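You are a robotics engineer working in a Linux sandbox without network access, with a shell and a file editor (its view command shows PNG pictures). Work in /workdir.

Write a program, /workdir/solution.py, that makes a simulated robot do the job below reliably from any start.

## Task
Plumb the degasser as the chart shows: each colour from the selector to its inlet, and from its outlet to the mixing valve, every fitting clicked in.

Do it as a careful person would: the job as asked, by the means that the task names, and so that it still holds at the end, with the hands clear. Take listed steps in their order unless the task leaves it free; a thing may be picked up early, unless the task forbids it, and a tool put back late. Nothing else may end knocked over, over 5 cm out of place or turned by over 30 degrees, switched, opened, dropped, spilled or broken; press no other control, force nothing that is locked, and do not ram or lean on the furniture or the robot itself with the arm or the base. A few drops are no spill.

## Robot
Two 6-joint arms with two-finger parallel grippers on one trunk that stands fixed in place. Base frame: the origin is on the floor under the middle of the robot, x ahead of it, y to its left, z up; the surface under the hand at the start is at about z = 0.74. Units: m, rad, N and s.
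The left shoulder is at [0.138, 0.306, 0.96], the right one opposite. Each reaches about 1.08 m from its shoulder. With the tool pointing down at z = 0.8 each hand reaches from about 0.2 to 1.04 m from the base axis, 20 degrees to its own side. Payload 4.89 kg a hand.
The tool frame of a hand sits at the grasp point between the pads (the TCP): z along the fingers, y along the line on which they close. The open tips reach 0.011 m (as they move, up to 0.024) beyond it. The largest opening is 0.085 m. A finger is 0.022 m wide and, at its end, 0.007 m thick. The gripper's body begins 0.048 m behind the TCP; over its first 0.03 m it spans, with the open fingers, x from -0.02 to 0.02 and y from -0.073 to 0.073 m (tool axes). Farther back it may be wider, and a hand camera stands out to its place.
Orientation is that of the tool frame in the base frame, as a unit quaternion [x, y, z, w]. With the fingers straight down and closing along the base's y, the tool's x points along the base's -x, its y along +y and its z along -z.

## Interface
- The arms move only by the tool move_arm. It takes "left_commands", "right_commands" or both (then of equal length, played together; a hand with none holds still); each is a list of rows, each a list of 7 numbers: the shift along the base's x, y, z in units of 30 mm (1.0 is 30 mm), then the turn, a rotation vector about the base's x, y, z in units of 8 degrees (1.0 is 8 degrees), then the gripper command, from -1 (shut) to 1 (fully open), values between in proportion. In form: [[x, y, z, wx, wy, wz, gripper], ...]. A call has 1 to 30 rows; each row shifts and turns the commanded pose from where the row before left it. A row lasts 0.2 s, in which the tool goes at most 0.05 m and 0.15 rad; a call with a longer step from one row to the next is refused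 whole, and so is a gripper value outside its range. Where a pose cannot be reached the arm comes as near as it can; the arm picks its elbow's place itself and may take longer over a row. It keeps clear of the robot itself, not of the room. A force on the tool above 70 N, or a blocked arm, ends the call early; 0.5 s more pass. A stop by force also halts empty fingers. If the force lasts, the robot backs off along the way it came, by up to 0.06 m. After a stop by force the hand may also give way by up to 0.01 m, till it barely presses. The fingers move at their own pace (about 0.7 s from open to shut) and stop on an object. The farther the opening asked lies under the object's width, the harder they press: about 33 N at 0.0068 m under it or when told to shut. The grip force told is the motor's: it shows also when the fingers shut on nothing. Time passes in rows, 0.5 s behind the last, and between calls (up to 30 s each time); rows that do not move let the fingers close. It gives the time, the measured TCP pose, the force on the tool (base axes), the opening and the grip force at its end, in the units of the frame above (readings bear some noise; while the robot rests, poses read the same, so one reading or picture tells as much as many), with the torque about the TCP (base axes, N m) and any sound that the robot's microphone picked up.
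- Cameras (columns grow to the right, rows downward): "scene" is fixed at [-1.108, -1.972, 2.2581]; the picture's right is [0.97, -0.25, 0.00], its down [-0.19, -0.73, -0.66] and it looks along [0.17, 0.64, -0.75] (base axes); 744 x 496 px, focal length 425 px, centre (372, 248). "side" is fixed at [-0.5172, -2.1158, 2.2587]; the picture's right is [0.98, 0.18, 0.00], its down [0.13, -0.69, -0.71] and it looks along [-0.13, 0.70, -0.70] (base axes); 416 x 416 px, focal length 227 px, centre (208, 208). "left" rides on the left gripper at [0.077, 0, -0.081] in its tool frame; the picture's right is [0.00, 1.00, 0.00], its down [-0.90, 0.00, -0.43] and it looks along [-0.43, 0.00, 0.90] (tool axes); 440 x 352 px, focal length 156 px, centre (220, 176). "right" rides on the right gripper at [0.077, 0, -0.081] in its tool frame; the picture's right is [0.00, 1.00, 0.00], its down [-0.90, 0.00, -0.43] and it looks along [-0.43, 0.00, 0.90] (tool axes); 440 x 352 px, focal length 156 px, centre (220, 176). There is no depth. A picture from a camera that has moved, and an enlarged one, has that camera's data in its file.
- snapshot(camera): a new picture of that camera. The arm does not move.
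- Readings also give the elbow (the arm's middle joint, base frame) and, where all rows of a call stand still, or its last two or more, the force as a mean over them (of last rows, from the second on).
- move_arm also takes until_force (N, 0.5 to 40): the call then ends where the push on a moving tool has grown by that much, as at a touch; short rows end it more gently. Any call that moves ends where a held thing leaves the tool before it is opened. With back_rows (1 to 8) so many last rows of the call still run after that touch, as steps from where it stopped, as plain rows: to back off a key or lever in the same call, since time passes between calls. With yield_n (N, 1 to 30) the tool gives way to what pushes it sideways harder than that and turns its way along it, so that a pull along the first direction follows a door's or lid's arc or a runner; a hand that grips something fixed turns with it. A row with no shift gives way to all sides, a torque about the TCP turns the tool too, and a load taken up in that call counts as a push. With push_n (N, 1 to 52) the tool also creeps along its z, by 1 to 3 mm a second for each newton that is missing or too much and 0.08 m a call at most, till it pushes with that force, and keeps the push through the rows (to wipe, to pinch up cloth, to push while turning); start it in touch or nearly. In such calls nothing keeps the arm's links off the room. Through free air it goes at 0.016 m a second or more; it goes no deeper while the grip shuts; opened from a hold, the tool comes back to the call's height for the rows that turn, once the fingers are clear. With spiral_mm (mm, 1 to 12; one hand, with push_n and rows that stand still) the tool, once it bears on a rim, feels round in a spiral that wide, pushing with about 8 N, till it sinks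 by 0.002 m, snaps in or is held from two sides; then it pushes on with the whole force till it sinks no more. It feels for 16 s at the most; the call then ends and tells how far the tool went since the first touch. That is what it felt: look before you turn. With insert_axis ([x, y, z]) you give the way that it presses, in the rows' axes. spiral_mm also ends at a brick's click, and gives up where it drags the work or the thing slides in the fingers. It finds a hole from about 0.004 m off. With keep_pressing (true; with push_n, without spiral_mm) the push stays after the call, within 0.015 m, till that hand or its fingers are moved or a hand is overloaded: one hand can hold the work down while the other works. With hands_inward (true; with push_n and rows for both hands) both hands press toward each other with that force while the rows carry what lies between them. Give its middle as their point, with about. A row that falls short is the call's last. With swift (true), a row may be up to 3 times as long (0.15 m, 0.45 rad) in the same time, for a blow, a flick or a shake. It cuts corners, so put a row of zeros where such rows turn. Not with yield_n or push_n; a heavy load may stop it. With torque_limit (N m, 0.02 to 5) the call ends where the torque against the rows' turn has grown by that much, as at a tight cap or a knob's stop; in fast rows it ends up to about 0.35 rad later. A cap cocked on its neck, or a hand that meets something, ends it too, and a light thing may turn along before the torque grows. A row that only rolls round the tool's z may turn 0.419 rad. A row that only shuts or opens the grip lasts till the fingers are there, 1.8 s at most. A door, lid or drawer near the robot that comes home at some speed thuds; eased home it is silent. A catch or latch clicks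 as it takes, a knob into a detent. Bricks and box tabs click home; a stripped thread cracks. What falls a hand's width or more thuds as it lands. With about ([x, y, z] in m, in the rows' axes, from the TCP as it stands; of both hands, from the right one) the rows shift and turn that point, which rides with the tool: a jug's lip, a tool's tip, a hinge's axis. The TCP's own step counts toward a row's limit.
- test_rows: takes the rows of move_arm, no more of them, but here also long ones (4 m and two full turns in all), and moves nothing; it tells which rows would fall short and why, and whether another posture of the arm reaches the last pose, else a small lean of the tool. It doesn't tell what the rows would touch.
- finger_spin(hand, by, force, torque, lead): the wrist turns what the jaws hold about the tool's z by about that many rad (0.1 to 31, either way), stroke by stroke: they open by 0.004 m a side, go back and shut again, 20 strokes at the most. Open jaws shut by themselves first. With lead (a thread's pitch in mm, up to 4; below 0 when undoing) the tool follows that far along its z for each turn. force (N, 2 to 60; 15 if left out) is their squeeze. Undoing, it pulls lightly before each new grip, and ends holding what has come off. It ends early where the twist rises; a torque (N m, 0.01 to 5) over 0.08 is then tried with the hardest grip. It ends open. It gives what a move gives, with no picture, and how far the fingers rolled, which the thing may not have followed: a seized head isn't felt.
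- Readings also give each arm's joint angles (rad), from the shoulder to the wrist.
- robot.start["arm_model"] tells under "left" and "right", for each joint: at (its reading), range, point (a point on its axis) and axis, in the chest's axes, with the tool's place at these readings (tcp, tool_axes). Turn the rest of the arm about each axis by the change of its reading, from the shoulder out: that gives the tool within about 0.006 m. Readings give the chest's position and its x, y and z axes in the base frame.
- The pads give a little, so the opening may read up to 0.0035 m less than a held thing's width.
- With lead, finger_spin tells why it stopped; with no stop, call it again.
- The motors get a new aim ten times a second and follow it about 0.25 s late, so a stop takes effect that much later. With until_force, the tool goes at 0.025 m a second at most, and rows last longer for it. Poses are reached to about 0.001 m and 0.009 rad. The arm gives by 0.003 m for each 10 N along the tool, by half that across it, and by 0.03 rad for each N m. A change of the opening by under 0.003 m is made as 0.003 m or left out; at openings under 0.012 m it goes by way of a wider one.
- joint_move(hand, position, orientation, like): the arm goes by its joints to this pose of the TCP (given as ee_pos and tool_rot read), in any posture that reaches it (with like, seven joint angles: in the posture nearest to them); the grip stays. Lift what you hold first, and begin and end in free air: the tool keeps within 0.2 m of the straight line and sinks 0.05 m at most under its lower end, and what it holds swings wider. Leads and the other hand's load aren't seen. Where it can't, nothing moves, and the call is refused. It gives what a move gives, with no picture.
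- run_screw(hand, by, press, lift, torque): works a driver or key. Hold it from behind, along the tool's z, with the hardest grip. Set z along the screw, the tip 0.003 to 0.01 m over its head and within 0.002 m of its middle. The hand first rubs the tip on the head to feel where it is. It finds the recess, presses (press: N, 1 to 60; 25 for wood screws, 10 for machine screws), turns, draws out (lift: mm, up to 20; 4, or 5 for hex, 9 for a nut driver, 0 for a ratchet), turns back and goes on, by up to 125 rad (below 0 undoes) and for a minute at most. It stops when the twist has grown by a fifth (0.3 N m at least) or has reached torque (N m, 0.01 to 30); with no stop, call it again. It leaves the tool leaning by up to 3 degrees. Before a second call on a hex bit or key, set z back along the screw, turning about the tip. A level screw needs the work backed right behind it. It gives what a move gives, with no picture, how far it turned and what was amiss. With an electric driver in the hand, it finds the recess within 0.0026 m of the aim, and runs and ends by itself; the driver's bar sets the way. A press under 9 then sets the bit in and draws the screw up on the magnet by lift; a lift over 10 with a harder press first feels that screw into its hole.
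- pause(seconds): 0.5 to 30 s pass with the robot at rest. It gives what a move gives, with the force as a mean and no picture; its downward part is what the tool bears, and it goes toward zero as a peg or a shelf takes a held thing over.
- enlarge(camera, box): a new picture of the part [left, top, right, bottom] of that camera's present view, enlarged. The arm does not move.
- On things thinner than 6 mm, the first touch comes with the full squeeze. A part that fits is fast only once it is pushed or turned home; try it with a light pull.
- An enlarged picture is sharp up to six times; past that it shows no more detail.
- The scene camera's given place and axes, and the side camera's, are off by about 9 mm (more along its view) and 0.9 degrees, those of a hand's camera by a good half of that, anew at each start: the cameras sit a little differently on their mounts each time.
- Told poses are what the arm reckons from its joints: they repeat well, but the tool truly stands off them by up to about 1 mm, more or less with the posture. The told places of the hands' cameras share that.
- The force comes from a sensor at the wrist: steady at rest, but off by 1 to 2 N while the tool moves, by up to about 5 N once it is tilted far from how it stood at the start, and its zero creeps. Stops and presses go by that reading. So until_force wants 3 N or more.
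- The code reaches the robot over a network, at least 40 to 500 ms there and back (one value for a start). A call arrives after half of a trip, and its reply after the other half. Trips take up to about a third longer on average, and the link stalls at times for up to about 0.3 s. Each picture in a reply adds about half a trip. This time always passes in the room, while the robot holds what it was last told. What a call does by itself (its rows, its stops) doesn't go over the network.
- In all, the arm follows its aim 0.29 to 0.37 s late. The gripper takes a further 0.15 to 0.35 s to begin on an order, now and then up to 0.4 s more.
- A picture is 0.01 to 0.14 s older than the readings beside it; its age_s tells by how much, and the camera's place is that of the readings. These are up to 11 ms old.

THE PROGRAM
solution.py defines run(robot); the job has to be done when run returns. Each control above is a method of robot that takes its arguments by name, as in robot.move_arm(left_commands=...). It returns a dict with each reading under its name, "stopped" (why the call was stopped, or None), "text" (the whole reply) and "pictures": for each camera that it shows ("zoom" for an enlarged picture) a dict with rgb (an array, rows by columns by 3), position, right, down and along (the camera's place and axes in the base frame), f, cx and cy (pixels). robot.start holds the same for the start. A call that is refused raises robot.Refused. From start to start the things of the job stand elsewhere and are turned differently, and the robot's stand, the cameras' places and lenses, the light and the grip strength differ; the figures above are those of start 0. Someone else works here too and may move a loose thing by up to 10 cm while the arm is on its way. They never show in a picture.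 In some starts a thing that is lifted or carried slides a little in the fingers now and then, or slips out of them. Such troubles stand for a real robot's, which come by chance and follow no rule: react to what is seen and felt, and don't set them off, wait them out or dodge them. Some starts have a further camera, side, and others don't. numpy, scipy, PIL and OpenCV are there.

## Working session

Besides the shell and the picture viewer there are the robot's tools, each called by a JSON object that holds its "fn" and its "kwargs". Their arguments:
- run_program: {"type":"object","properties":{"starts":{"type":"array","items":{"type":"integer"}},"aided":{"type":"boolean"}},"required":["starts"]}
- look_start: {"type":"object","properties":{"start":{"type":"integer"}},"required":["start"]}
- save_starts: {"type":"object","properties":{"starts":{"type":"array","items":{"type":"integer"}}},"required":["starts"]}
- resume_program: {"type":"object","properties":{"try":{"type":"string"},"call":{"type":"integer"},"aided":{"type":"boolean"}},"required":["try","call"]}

Start 0 reads:
clock: 0.0
left_ee_pos: [0.4121, 0.4982, 1.0502]
left_tool_rot: [0.0, 1.0, 0.0, 0.0]
left_ft_force: [0.0, 0.0, 0.0]
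left_ft_torque: [0.0, 0.0, 0.0]
left_grip_width: 0.0852
left_grip_force: 0.1
left_joint angles: [-0.599, -0.365, 0.0, 2.101, 1.738, 1.571, -0.599]
left_elbow: [-0.0611, 0.3291, 1.357]
right_ee_pos: [0.5564, 0.0659, 1.0368]
right_tool_rot: [0.0, 1.0, 0.0, -0.001]
right_ft_force: [0.0, 0.0, 0.0]
right_ft_torque: [0.0, 0.0, 0.0]
right_grip_width: 0.0852
right_grip_force: 0.0
right_joint angles: [0.581, 0.475, 0.0, 1.246, 1.721, 1.571, 0.579]
right_elbow: [0.2189, -0.308, 1.3382]
chest position: [-0.0, 0.0001, 0.9601]
chest axes: [[1.0, 0.0, 0.0], [0.0, 1.0, 0.0], [0.0, 0.0, 1.0]]
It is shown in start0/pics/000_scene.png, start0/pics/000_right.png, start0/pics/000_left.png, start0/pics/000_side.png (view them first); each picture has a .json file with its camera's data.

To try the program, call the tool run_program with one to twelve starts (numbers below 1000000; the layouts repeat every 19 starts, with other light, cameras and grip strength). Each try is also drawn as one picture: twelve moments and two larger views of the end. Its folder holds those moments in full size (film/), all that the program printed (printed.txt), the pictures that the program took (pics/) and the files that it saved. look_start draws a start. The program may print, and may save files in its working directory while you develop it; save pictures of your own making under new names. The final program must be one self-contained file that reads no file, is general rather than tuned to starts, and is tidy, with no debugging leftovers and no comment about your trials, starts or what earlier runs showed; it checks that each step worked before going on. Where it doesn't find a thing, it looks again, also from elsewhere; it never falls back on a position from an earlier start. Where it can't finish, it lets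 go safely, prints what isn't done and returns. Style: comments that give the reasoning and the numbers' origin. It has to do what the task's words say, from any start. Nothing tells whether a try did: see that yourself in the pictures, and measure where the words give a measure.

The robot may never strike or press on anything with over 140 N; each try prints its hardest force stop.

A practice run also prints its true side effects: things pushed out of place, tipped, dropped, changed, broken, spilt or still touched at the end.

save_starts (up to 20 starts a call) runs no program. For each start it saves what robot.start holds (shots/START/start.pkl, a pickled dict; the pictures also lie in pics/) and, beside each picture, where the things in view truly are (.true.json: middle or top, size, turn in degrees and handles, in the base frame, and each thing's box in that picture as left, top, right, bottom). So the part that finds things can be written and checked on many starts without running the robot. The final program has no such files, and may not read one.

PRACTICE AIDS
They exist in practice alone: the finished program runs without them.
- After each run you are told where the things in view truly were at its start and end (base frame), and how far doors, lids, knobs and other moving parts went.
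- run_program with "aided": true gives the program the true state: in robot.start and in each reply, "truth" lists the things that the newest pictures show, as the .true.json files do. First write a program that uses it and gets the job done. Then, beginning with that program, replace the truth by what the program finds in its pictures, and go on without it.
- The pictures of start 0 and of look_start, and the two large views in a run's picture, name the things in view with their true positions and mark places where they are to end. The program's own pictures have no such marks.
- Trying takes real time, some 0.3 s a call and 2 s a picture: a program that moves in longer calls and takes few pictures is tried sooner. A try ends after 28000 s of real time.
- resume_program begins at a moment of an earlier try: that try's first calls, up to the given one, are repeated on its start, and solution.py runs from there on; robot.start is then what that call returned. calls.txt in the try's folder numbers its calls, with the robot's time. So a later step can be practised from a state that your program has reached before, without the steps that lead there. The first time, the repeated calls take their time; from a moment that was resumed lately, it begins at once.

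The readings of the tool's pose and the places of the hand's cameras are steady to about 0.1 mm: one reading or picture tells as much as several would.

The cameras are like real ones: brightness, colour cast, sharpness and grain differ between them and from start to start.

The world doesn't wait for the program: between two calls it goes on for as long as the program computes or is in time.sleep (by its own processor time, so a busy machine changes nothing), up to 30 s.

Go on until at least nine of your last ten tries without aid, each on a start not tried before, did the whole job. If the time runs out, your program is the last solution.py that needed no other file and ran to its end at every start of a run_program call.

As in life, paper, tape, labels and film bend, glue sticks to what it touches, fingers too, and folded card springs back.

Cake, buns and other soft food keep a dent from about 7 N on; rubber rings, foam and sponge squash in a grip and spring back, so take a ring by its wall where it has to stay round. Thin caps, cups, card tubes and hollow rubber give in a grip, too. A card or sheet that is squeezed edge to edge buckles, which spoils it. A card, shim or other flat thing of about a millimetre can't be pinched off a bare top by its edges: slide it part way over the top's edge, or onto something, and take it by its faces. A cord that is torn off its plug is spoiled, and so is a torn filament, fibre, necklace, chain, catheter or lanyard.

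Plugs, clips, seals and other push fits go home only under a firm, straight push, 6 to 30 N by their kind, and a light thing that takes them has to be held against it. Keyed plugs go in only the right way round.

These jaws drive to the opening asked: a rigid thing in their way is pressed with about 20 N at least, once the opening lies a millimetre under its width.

```bash
cd /workdir; ls -laR . | head -50; for f in start0/pics/*.json; do echo $f; cat $f; echo; done; nproc; free -g
```

```text
.:
total 16
drwxr-xr-x  4 agent agent 4096 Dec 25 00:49 .
drwxr-xr-x 22 root  root  4096 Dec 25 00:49 ..
drwxr-xr-x  2 agent agent 4096 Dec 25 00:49 pics
drwxr-xr-x  3 agent agent 4096 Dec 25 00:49 start0

./pics:
total 8
drwxr-xr-x 2 agent agent 4096 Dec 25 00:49 .
drwxr-xr-x 4 agent agent 4096 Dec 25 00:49 ..

./start0:
total 12
drwxr-xr-x 3 agent agent 4096 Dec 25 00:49 .
drwxr-xr-x 4 agent agent 4096 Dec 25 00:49 ..
drwxr-xr-x 2 agent agent 4096 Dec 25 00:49 pics

./start0/pics:
total 1316
drwxr-xr-x 2 agent agent   4096 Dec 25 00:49 .
drwxr-xr-x 3 agent agent   4096 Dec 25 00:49 ..
-rw-r--r-- 1 agent agent    194 Jan  1  1970 000_left.json
-rw-r--r-- 1 agent agent 213775 Jan  1  1970 000_left.png
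-rw-r--r-- 1 agent agent    195 Jan  1  1970 000_right.json
-rw-r--r-- 1 agent agent 264811 Jan  1  1970 000_right.png
-rw-r--r-- 1 agent agent    198 Jan  1  1970 000_scene.json
-rw-r--r-- 1 agent agent 566358 Jan  1  1970 000_scene.png
-rw-r--r-- 1 agent agent    199 Jan  1  1970 000_side.json
-rw-r--r-- 1 agent agent 267274 Jan  1  1970 000_side.png
start0/pics/000_left.json
{"position": [0.3359, 0.4986, 1.132], "right": [-0.0011, 1.0, 0.0012], "down": [0.9028, 0.0005, 0.4301], "along": [0.4301, 0.0016, -0.9028], "f": 156.4, "cx": 220.0, "cy": 176.0, "age_s": 0.034}
start0/pics/000_right.json
{"position": [0.4793, 0.0656, 1.1179], "right": [-0.0014, 1.0, 0.0007], "down": [0.9037, 0.0009, 0.4281], "along": [0.4281, 0.0012, -0.9037], "f": 156.4, "cx": 220.0, "cy": 176.0, "age_s": 0.027}
start0/pics/000_scene.json
{"position": [-1.108, -1.972, 2.2581], "right": [0.9673, -0.2538, 0.0], "down": [-0.1906, -0.7262, -0.6605], "along": [0.1676, 0.6389, -0.7508], "f": 424.9, "cx": 372.0, "cy": 248.0, "age_s": 0.036}
start0/pics/000_side.json
{"position": [-0.5172, -2.1158, 2.2587], "right": [0.9836, 0.1803, 0.0], "down": [0.1269, -0.6921, -0.7105], "along": [-0.1281, 0.6989, -0.7037], "f": 226.8, "cx": 208.0, "cy": 208.0, "age_s": 0.017}
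2
               total        used        free      shared  buff/cache   available
Mem:               3           0           3           0           0           3
Swap:              0           0           0
```

View /workdir/start0/pics/000_scene.png

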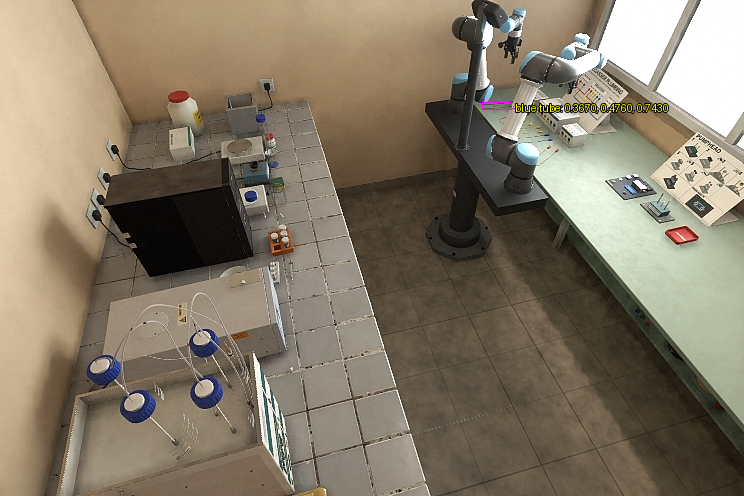

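View /workdir/start0/pics/000_right.png

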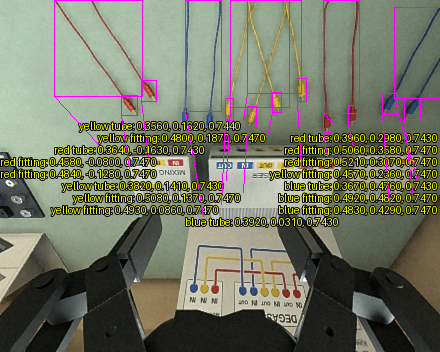

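View /workdir/start0/pics/000_left.png

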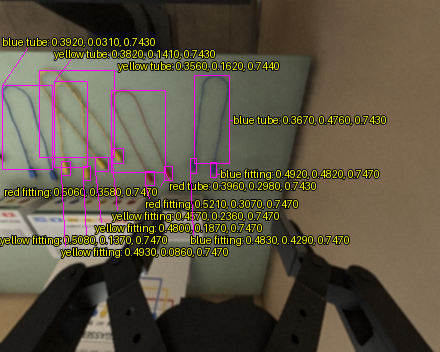

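View /workdir/start0/pics/000_side.png

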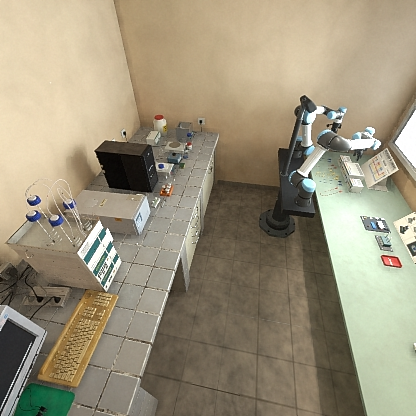

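{"fn": "save_starts", "kwargs": {"starts": [0,1,2,3,4,5,6,7,8,9,10,11,12,13,14,15,16,17,18]}}

```text
shots/0: start.pkl, pics/000_scene.true.json, pics/000_right.true.json, pics/000_left.true.json, pics/000_side.true.json
shots/1: start.pkl, pics/000_scene.true.json, pics/000_right.true.json, pics/000_left.true.json, pics/000_side.true.json
shots/2: start.pkl, pics/000_scene.true.json, pics/000_right.true.json, pics/000_left.true.json, pics/000_side.true.json
shots/3: start.pkl, pics/000_scene.true.json, pics/000_right.true.json, pics/000_left.true.json, pics/000_side.true.json
shots/4: start.pkl, pics/000_scene.true.json, pics/000_right.true.json, pics/000_left.true.json, pics/000_side.true.json
shots/5: start.pkl, pics/000_scene.true.json, pics/000_right.true.json, pics/000_left.true.json, pics/000_side.true.json
shots/6: start.pkl, pics/000_scene.true.json, pics/000_right.true.json, pics/000_left.true.json, pics/000_side.true.json
shots/7: start.pkl, pics/000_scene.true.json, pics/000_right.true.json, pics/000_left.true.json, pics/000_side.true.json
shots/8: start.pkl, pics/000_scene.true.json, pics/000_right.true.json, pics/000_left.true.json, pics/000_side.true.json
shots/9: start.pkl, pics/000_scene.true.json, pics/000_right.true.json, pics/000_left.true.json, pics/000_side.true.json
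shots/10: start.pkl, pics/000_scene.true.json, pics/000_right.true.json, pics/000_left.true.json, pics/000_side.true.json
shots/11: start.pkl, pics/000_scene.true.json, pics/000_right.true.json, pics/000_left.true.json, pics/000_side.true.json
shots/12: start.pkl, pics/000_scene.true.json, pics/000_right.true.json, pics/000_left.true.json, pics/000_side.true.json
shots/13: start.pkl, pics/000_scene.true.json, pics/000_right.true.json, pics/000_left.true.json, pics/000_side.true.json
shots/14: start.pkl, pics/000_scene.true.json, pics/000_right.true.json, pics/000_left.true.json, pics/000_side.true.json
shots/15: start.pkl, pics/000_scene.true.json, pics/000_right.true.json, pics/000_left.true.json, pics/000_side.true.json
shots/16: start.pkl, pics/000_scene.true.json, pics/000_right.true.json, pics/000_left.true.json, pics/000_side.true.json
shots/17: start.pkl, pics/000_scene.true.json, pics/000_right.true.json, pics/000_left.true.json, pics/000_side.true.json
shots/18: start.pkl, pics/000_scene.true.json, pics/000_right.true.json, pics/000_left.true.json, pics/000_side.true.json
```

{"fn": "look_start", "kwargs": {"start": 1}}

```text
clock: 0.0
left_ee_pos: [0.4604, 0.4049, 1.0267]
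left_tool_rot: [0.0, 1.0, 0.0, 0.0]
left_ft_force: [0.0, 0.0, 0.0]
left_ft_torque: [0.0, 0.0, 0.0]
left_grip_width: 0.0851
left_grip_force: 0.1
left_joint angles: [-0.304, -0.237, 0.0, 2.079, 1.841, 1.571, -0.304]
left_elbow: [-0.0339, 0.383, 1.373]
right_ee_pos: [0.4727, -0.0392, 1.1189]
right_tool_rot: [0.0, 1.0, 0.0, 0.0]
right_ft_force: [0.0, 0.0, 0.0]
right_ft_torque: [0.0, 0.0, 0.0]
right_grip_width: 0.0851
right_grip_force: 0.1
right_joint angles: [0.504, 0.127, 0.0, 1.497, 1.623, 1.571, 0.504]
right_elbow: [0.1039, -0.3881, 1.382]
chest position: [-0.0003, 0.0, 0.96]
chest axes: [[1.0, 0.0, 0.0], [0.0, 1.0, 0.0], [0.0, 0.0, 1.0]]
pictures: runs/002_start1/pics/000_scene.png, runs/002_start1/pics/000_right.png, runs/002_start1/pics/000_left.png, runs/002_start1/pics/000_side.png
```

```bash
cd /workdir; ls shots/0/pics; python3 -c "
import json
for c in ['right','left','scene','side']:
    d=json.load(open(f'shots/0/pics/000_{c}.true.json'))
    print(c, type(d))
    if isinstance(d,list):
        for x in d: print(x)
    else: print(json.dumps(d))
import pickle
s=pickle.load(open('shots/0/start.pkl','rb'))
for k,v in s.items():
    if k!='pictures': print(k,v)
"
```

```text
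000_left.json
000_left.png
000_left.true.json
000_right.json
000_right.png
000_right.true.json
000_scene.json
000_scene.png
000_scene.true.json
000_side.json
000_side.png
000_side.true.json
right <class 'dict'>
{"time_s": 0.0, "things": [{"name": "red tube", "centre": [0.396, 0.298, 0.743], "corners": [[0.312, 0.297, 0.742], [0.321, 0.255, 0.742], [0.502, 0.301, 0.747], [0.487, 0.353, 0.747]], "top_z": 0.747, "box": [323, 0, 359, 113]}, {"name": "red fitting", "centre": [0.506, 0.358, 0.747], "size": [0.014, 0.014, 0.042], "yaw": 106.0, "tilt": 90, "foot_top_z": [0.74, 0.754], "box": [348, 105, 357, 125]}, {"name": "red fitting", "centre": [0.521, 0.307, 0.747], "size": [0.014, 0.014, 0.042], "yaw": 106.0, "tilt": 90, "foot_top_z": [0.74, 0.754], "box": [323, 113, 331, 132]}, {"name": "yellow tube", "centre": [0.356, 0.162, 0.744], "corners": [[0.273, 0.145, 0.743], [0.285, 0.111, 0.742], [0.462, 0.178, 0.747], [0.438, 0.229, 0.747]], "top_z": 0.747, "box": [247, 0, 301, 93]}, {"name": "yellow fitting", "centre": [0.457, 0.236, 0.747], "size": [0.014, 0.014, 0.042], "yaw": 109.0, "tilt": 90, "foot_top_z": [0.739, 0.755], "box": [297, 78, 306, 101]}, {"name": "yellow fitting", "centre": [0.48, 0.187, 0.747], "size": [0.014, 0.014, 0.042], "yaw": 115.0, "tilt": 90, "foot_top_z": [0.74, 0.754], "box": [272, 92, 281, 112]}, {"name": "blue tube", "centre": [0.367, 0.476, 0.743], "corners": [[0.282, 0.471, 0.742], [0.463, 0.432, 0.747], [0.473, 0.486, 0.747], [0.291, 0.513, 0.742]], "top_z": 0.747, "box": [394, 7, 440, 98]}, {"name": "blue fitting", "centre": [0.492, 0.482, 0.747], "size": [0.014, 0.014, 0.042], "yaw": 80.0, "tilt": 90, "foot_top_z": [0.74, 0.754], "box": [404, 98, 420, 119]}, {"name": "blue fitting", "centre": [0.483, 0.429, 0.747], "size": [0.014, 0.014, 0.042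], "yaw": 80.0, "tilt": 90, "foot_top_z": [0.74, 0.754], "box": [382, 93, 397, 114]}, {"name": "red tube", "centre": [0.364, -0.163, 0.743], "corners": [[0.283, -0.183, 0.742], [0.301, -0.222, 0.742], [0.467, -0.137, 0.747], [0.441, -0.09, 0.747]], "top_z": 0.747, "box": [54, 0, 142, 96]}, {"name": "red fitting", "centre": [0.458, -0.08, 0.747], "size": [0.014, 0.014, 0.042], "yaw": 119.0, "tilt": 90, "foot_top_z": [0.74, 0.754], "box": [141, 80, 156, 101]}, {"name": "red fitting", "centre": [0.484, -0.128, 0.747], "size": [0.014, 0.014, 0.042], "yaw": 119.0, "tilt": 90, "foot_top_z": [0.74, 0.754], "box": [121, 95, 137, 115]}, {"name": "yellow tube", "centre": [0.382, 0.141, 0.743], "corners": [[0.294, 0.147, 0.742], [0.473, 0.089, 0.747], [0.489, 0.143, 0.747], [0.308, 0.181, 0.742]], "top_z": 0.747, "box": [230, 0, 289, 107]}, {"name": "yellow fitting", "centre": [0.508, 0.137, 0.747], "size": [0.014, 0.014, 0.042], "yaw": 74.0, "tilt": 90, "foot_top_z": [0.74, 0.754], "box": [247, 106, 256, 127]}, {"name": "yellow fitting", "centre": [0.493, 0.086, 0.747], "size": [0.014, 0.014, 0.042], "yaw": 79.0, "tilt": 90, "foot_top_z": [0.74, 0.754], "box": [225, 98, 233, 120]}, {"name": "blue tube", "centre": [0.392, 0.031, 0.743], "corners": [[0.307, 0.021, 0.742], [0.49, -0.008, 0.747], [0.497, 0.046, 0.747], [0.314, 0.063, 0.742]], "top_z": 0.747, "box": [185, 0, 221, 111]}]}
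left <class 'dict'>
{"time_s": 0.0, "things": [{"name": "red tube", "centre": [0.396, 0.298, 0.743], "corners": [[0.312, 0.297, 0.742], [0.321, 0.255, 0.742], [0.502, 0.301, 0.747], [0.487, 0.353, 0.747]], "top_z": 0.747, "box": [111, 90, 165, 172]}, {"name": "red fitting", "centre": [0.506, 0.358, 0.747], "size": [0.014, 0.014, 0.042], "yaw": 106.0, "tilt": 90, "foot_top_z": [0.74, 0.754], "box": [164, 166, 172, 180]}, {"name": "red fitting", "centre": [0.521, 0.307, 0.747], "size": [0.014, 0.014, 0.042], "yaw": 106.0, "tilt": 90, "foot_top_z": [0.74, 0.754], "box": [145, 171, 154, 185]}, {"name": "yellow tube", "centre": [0.356, 0.162, 0.744], "corners": [[0.273, 0.145, 0.743], [0.285, 0.111, 0.742], [0.462, 0.178, 0.747], [0.438, 0.229, 0.747]], "top_z": 0.747, "box": [39, 70, 114, 157]}, {"name": "yellow fitting", "centre": [0.457, 0.236, 0.747], "size": [0.014, 0.014, 0.042], "yaw": 109.0, "tilt": 90, "foot_top_z": [0.739, 0.755], "box": [112, 148, 123, 163]}, {"name": "yellow fitting", "centre": [0.48, 0.187, 0.747], "size": [0.014, 0.014, 0.042], "yaw": 115.0, "tilt": 90, "foot_top_z": [0.74, 0.754], "box": [95, 157, 108, 171]}, {"name": "blue tube", "centre": [0.367, 0.476, 0.743], "corners": [[0.282, 0.471, 0.742], [0.463, 0.432, 0.747], [0.473, 0.486, 0.747], [0.291, 0.513, 0.742]], "top_z": 0.747, "box": [194, 75, 229, 163]}, {"name": "blue fitting", "centre": [0.492, 0.482, 0.747], "size": [0.014, 0.014, 0.042], "yaw": 80.0, "tilt": 90, "foot_top_z": [0.74, 0.754], "box": [210, 162, 216, 177]}, {"name": "blue fitting", "centre": [0.483, 0.429, 0.747], "size": [0.014, 0.014, 0.042], "yaw": 80.0, "tilt": 90, "foot_top_z": [0.74, 0.754], "box": [190, 158, 196, 173]}, {"name": "red tube", "centre": [0.364, -0.163, 0.743], "corners": [[0.283, -0.183, 0.742], [0.301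, -0.222, 0.742], [0.467, -0.137, 0.747], [0.441, -0.09, 0.747]], "top_z": 0.747}, {"name": "red fitting", "centre": [0.458, -0.08, 0.747], "size": [0.014, 0.014, 0.042], "yaw": 119.0, "tilt": 90, "foot_top_z": [0.74, 0.754]}, {"name": "red fitting", "centre": [0.484, -0.128, 0.747], "size": [0.014, 0.014, 0.042], "yaw": 119.0, "tilt": 90, "foot_top_z": [0.74, 0.754]}, {"name": "yellow tube", "centre": [0.382, 0.141, 0.743], "corners": [[0.294, 0.147, 0.742], [0.473, 0.089, 0.747], [0.489, 0.143, 0.747], [0.308, 0.181, 0.742]], "top_z": 0.747, "box": [54, 81, 87, 167]}, {"name": "yellow fitting", "centre": [0.508, 0.137, 0.747], "size": [0.014, 0.014, 0.042], "yaw": 74.0, "tilt": 90, "foot_top_z": [0.74, 0.754], "box": [83, 166, 90, 180]}, {"name": "yellow fitting", "centre": [0.493, 0.086, 0.747], "size": [0.014, 0.014, 0.042], "yaw": 79.0, "tilt": 90, "foot_top_z": [0.74, 0.754], "box": [61, 161, 70, 175]}, {"name": "blue tube", "centre": [0.392, 0.031, 0.743], "corners": [[0.307, 0.021, 0.742], [0.49, -0.008, 0.747], [0.497, 0.046, 0.747], [0.314, 0.063, 0.742]], "top_z": 0.747, "box": [2, 85, 52, 169]}]}
scene <class 'dict'>
{"time_s": 0.0, "things": [{"name": "red tube", "centre": [0.396, 0.298, 0.743], "corners": [[0.312, 0.297, 0.742], [0.321, 0.255, 0.742], [0.502, 0.301, 0.747], [0.487, 0.353, 0.747]], "top_z": 0.747}, {"name": "red fitting", "centre": [0.506, 0.358, 0.747], "size": [0.014, 0.014, 0.042], "yaw": 106.0, "tilt": 90, "foot_top_z": [0.74, 0.754]}, {"name": "red fitting", "centre": [0.521, 0.307, 0.747], "size": [0.014, 0.014, 0.042], "yaw": 106.0, "tilt": 90, "foot_top_z": [0.74, 0.754]}, {"name": "yellow tube", "centre": [0.356, 0.162, 0.744], "corners": [[0.273, 0.145, 0.743], [0.285, 0.111, 0.742], [0.462, 0.178, 0.747], [0.438, 0.229, 0.747]], "top_z":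 0.747}, {"name": "yellow fitting", "centre": [0.457, 0.236, 0.747], "size": [0.014, 0.014, 0.042], "yaw": 109.0, "tilt": 90, "foot_top_z": [0.739, 0.755]}, {"name": "yellow fitting", "centre": [0.48, 0.187, 0.747], "size": [0.014, 0.014, 0.042], "yaw": 115.0, "tilt": 90, "foot_top_z": [0.74, 0.754]}, {"name": "blue tube", "centre": [0.367, 0.476, 0.743], "corners": [[0.282, 0.471, 0.742], [0.463, 0.432, 0.747], [0.473, 0.486, 0.747], [0.291, 0.513, 0.742]], "top_z": 0.747, "box": [482, 102, 511, 109]}, {"name": "blue fitting", "centre": [0.492, 0.482, 0.747], "size": [0.014, 0.014, 0.042], "yaw": 80.0, "tilt": 90, "foot_top_z": [0.74, 0.754]}, {"name": "blue fitting", "centre": [0.483, 0.429, 0.747], "size": [0.014, 0.014, 0.042], "yaw": 80.0, "tilt": 90, "foot_top_z": [0.74, 0.754]}, {"name": "red tube", "centre": [0.364, -0.163, 0.743], "corners": [[0.283, -0.183, 0.742], [0.301, -0.222, 0.742], [0.467, -0.137, 0.747], [0.441, -0.09, 0.747]], "top_z": 0.747}, {"name": "red fitting", "centre": [0.458, -0.08, 0.747], "size": [0.014, 0.014, 0.042], "yaw": 119.0, "tilt": 90, "foot_top_z": [0.74, 0.754]}, {"name": "red fitting", "centre": [0.484, -0.128, 0.747], "size": [0.014, 0.014, 0.042], "yaw": 119.0, "tilt": 90, "foot_top_z": [0.74, 0.754]}, {"name": "yellow tube", "centre": [0.382, 0.141, 0.743], "corners": [[0.294, 0.147, 0.742], [0.473, 0.089, 0.747], [0.489, 0.143, 0.747], [0.308, 0.181, 0.742]], "top_z": 0.747}, {"name": "yellow fitting", "centre": [0.508, 0.137, 0.747], "size": [0.014, 0.014, 0.042], "yaw": 74.0, "tilt": 90, "foot_top_z": [0.74, 0.754]}, {"name": "yellow fitting", "centre": [0.493, 0.086, 0.747], "size": [0.014, 0.014, 0.042], "yaw": 79.0, "tilt": 90, "foot_top_z": [0.74, 0.754]}, {"name": "blue tube", "centre": [0.392, 0.031, 0.743], "corners":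 [[0.307, 0.021, 0.742], [0.49, -0.008, 0.747], [0.497, 0.046, 0.747], [0.314, 0.063, 0.742]], "top_z": 0.747}]}
side <class 'dict'>
{"time_s": 0.0, "things": [{"name": "red tube", "centre": [0.396, 0.298, 0.743], "corners": [[0.312, 0.297, 0.742], [0.321, 0.255, 0.742], [0.502, 0.301, 0.747], [0.487, 0.353, 0.747]], "top_z": 0.747}, {"name": "red fitting", "centre": [0.506, 0.358, 0.747], "size": [0.014, 0.014, 0.042], "yaw": 106.0, "tilt": 90, "foot_top_z": [0.74, 0.754]}, {"name": "red fitting", "centre": [0.521, 0.307, 0.747], "size": [0.014, 0.014, 0.042], "yaw": 106.0, "tilt": 90, "foot_top_z": [0.74, 0.754]}, {"name": "yellow tube", "centre": [0.356, 0.162, 0.744], "corners": [[0.273, 0.145, 0.743], [0.285, 0.111, 0.742], [0.462, 0.178, 0.747], [0.438, 0.229, 0.747]], "top_z": 0.747}, {"name": "yellow fitting", "centre": [0.457, 0.236, 0.747], "size": [0.014, 0.014, 0.042], "yaw": 109.0, "tilt": 90, "foot_top_z": [0.739, 0.755]}, {"name": "yellow fitting", "centre": [0.48, 0.187, 0.747], "size": [0.014, 0.014, 0.042], "yaw": 115.0, "tilt": 90, "foot_top_z": [0.74, 0.754]}, {"name": "blue tube", "centre": [0.367, 0.476, 0.743], "corners": [[0.282, 0.471, 0.742], [0.463, 0.432, 0.747], [0.473, 0.486, 0.747], [0.291, 0.513, 0.742]], "top_z": 0.747}, {"name": "blue fitting", "centre": [0.492, 0.482, 0.747], "size": [0.014, 0.014, 0.042], "yaw": 80.0, "tilt": 90, "foot_top_z": [0.74, 0.754]}, {"name": "blue fitting", "centre": [0.483, 0.429, 0.747], "size": [0.014, 0.014, 0.042], "yaw": 80.0, "tilt": 90, "foot_top_z": [0.74, 0.754]}, {"name": "red tube", "centre": [0.364, -0.163, 0.743], "corners": [[0.283, -0.183, 0.742], [0.301, -0.222, 0.742], [0.467, -0.137, 0.747], [0.441, -0.09, 0.747]], "top_z": 0.747}, {"name": "red fitting", "centre": [0.458, -0.08, 0.747], "size":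 [0.014, 0.014, 0.042], "yaw": 119.0, "tilt": 90, "foot_top_z": [0.74, 0.754]}, {"name": "red fitting", "centre": [0.484, -0.128, 0.747], "size": [0.014, 0.014, 0.042], "yaw": 119.0, "tilt": 90, "foot_top_z": [0.74, 0.754]}, {"name": "yellow tube", "centre": [0.382, 0.141, 0.743], "corners": [[0.294, 0.147, 0.742], [0.473, 0.089, 0.747], [0.489, 0.143, 0.747], [0.308, 0.181, 0.742]], "top_z": 0.747}, {"name": "yellow fitting", "centre": [0.508, 0.137, 0.747], "size": [0.014, 0.014, 0.042], "yaw": 74.0, "tilt": 90, "foot_top_z": [0.74, 0.754]}, {"name": "yellow fitting", "centre": [0.493, 0.086, 0.747], "size": [0.014, 0.014, 0.042], "yaw": 79.0, "tilt": 90, "foot_top_z": [0.74, 0.754]}, {"name": "blue tube", "centre": [0.392, 0.031, 0.743], "corners": [[0.307, 0.021, 0.742], [0.49, -0.008, 0.747], [0.497, 0.046, 0.747], [0.314, 0.063, 0.742]], "top_z": 0.747}]}
stopped None
text clock: 0.0
left_ee_pos: [0.4121, 0.4982, 1.0502]
left_tool_rot: [0.0, 1.0, 0.0, 0.0]
left_ft_force: [0.0, 0.0, 0.0]
left_ft_torque: [0.0, 0.0, 0.0]
left_grip_width: 0.0852
left_grip_force: 0.1
left_joint angles: [-0.599, -0.365, 0.0, 2.101, 1.738, 1.571, -0.599]
left_elbow: [-0.0611, 0.3291, 1.357]
right_ee_pos: [0.5564, 0.0659, 1.0368]
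right_tool_rot: [0.0, 1.0, 0.0, -0.001]
right_ft_force: [0.0, 0.0, 0.0]
right_ft_torque: [0.0, 0.0, 0.0]
right_grip_width: 0.0852
right_grip_force: 0.0
right_joint angles: [0.581, 0.475, 0.0, 1.246, 1.721, 1.571, 0.579]
right_elbow: [0.2189, -0.308, 1.3382]
chest position: [-0.0, 0.0001, 0.9601]
chest axes: [[1.0, 0.0, 0.0], [0.0, 1.0, 0.0], [0.0, 0.0, 1.0]]
clock 0.0
left_ee_pos [0.4121, 0.4982, 1.0502]
left_tool_rot [0.0, 1.0, 0.0, 0.0]
left_ft_force [0.0, 0.0, 0.0]
left_ft_torque [0.0, 0.0, 0.0]
left_grip_width 0.0852
left_grip_force 0.1
left_joint angles [-0.599, -0.365, 0.0, 2.101, 1.738, 1.571, -0.599]
left_elbow [-0.0611, 0.3291, 1.357]
right_ee_pos [0.5564, 0.0659, 1.0368]
right_tool_rot [0.0, 1.0, 0.0, -0.001]
right_ft_force [0.0, 0.0, 0.0]
right_ft_torque [0.0, 0.0, 0.0]
right_grip_width 0.0852
right_grip_force 0.0
right_joint angles [0.581, 0.475, 0.0, 1.246, 1.721, 1.571, 0.579]
right_elbow [0.2189, -0.308, 1.3382]
chest position [-0.0, 0.0001, 0.9601]
chest axes [[1.0, 0.0, 0.0], [0.0, 1.0, 0.0], [0.0, 0.0, 1.0]]
arm_model {'left': {'at': [-0.59882, -0.36495, 0.0, 2.10207, 1.73782, 1.57045, -0.59865], 'range': [[-2.96706, 2.96706], [-1.65806, 1.95477], [0.0, 0.0], [0.03491, 2.86234], [-1.15192, 4.76475], [-2.96706, 2.96706], [-3.05433, 3.05433]], 'point': [[0.06, 0.42, 0.0], [0.1378, 0.306, 0.0], [0.1378, 0.306, 0.0], [-0.0614, 0.3287, 0.397], [0.258, 0.5466, 0.3321], [0.3295, 0.4417, 0.3321], [0.4122, 0.4981, 0.2322]], 'axis': [[0.0, 0.0, -1.0], [-0.5636, 0.826, 0.0], [0.0, 0.0, 0.0], [-0.5636, 0.826, 0.0], [0.5636, -0.826, 0.0], [0.826, 0.5636, 0.0008], [-0.0008, -0.0002, 1.0]], 'slides': [False, False, False, False, False, False, False], 'tcp': [0.4123, 0.4981, 0.0901], 'tool_axes': [[-1.0, -0.0002, -0.0008], [-0.0002, 1.0, 0.0002], [0.0008, 0.0002, -1.0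]]}, 'right': {'at': [0.58032, 0.47508, 0.0, 1.24669, 1.72037, 1.57045, 0.58015], 'range': [[-2.96706, 2.96706], [-1.65806, 1.95477], [0.0, 0.0], [0.03491, 2.86234], [-1.15192, 4.76475], [-2.96706, 2.96706], [-3.05433, 3.05433]], 'point': [[0.06, -0.42, 0.0], [-0.0157, -0.3046, 0.0], [-0.0157, -0.3046, 0.0], [0.2187, -0.3076, 0.3779], [0.5428, -0.095, 0.3191], [0.4731, 0.0112, 0.3191], [0.5566, 0.066, 0.2189]], 'axis': [[0.0, 0.0, 1.0], [-0.5484, 0.8362, 0.0], [0.0, 0.0, 0.0], [-0.5484, 0.8362, 0.0], [0.5484, -0.8362, 0.0], [-0.8362, -0.5484, 0.0012], [-0.0012, -0.0003, -1.0]], 'slides': [False, False, False, False, False, False, False], 'tcp': [0.5565, 0.0659, 0.0769], 'tool_axes': [[-1.0, -0.0003, 0.0012], [-0.0003, 1.0, -0.0003], [-0.0012, -0.0003, -1.0]]}}
```

```bash
cd /workdir; mkdir -p w; cat > w/mont.py <<'E'
import sys,cv2,numpy as np
def mont(files,out,cols=3,s=1.0):
    ims=[cv2.imread(f) for f in files]
    ims=[cv2.resize(i,None,fx=s,fy=s,interpolation=cv2.INTER_CUBIC if s>1 else cv2.INTER_AREA) for i in ims]
    h=max(i.shape[0] for i in ims);w=max(i.shape[1] for i in ims)
    rows=(len(ims)+cols-1)//cols
    M=np.zeros((rows*h,cols*w,3),np.uint8)
    for k,i in enumerate(ims):
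        M[k//cols*h:k//cols*h+i.shape[0],k%cols*w:k%cols*w+i.shape[1]]=i
    cv2.imwrite(out,M)
if __name__=='__main__':
    mont(sys.argv[4:],sys.argv[1],int(sys.argv[2]),float(sys.argv[3]))
E
python3 w/mont.py w/m1.png 4 1 shots/{0,1,2,3,4,5,6,7,8,9,10,11}/pics/000_right.png;python3 w/mont.py w/m2.png 4 1 shots/{0,1,2,3,4,5,6,7,8,9,10,11}/pics/000_left.png
```

```text
(no output)
```

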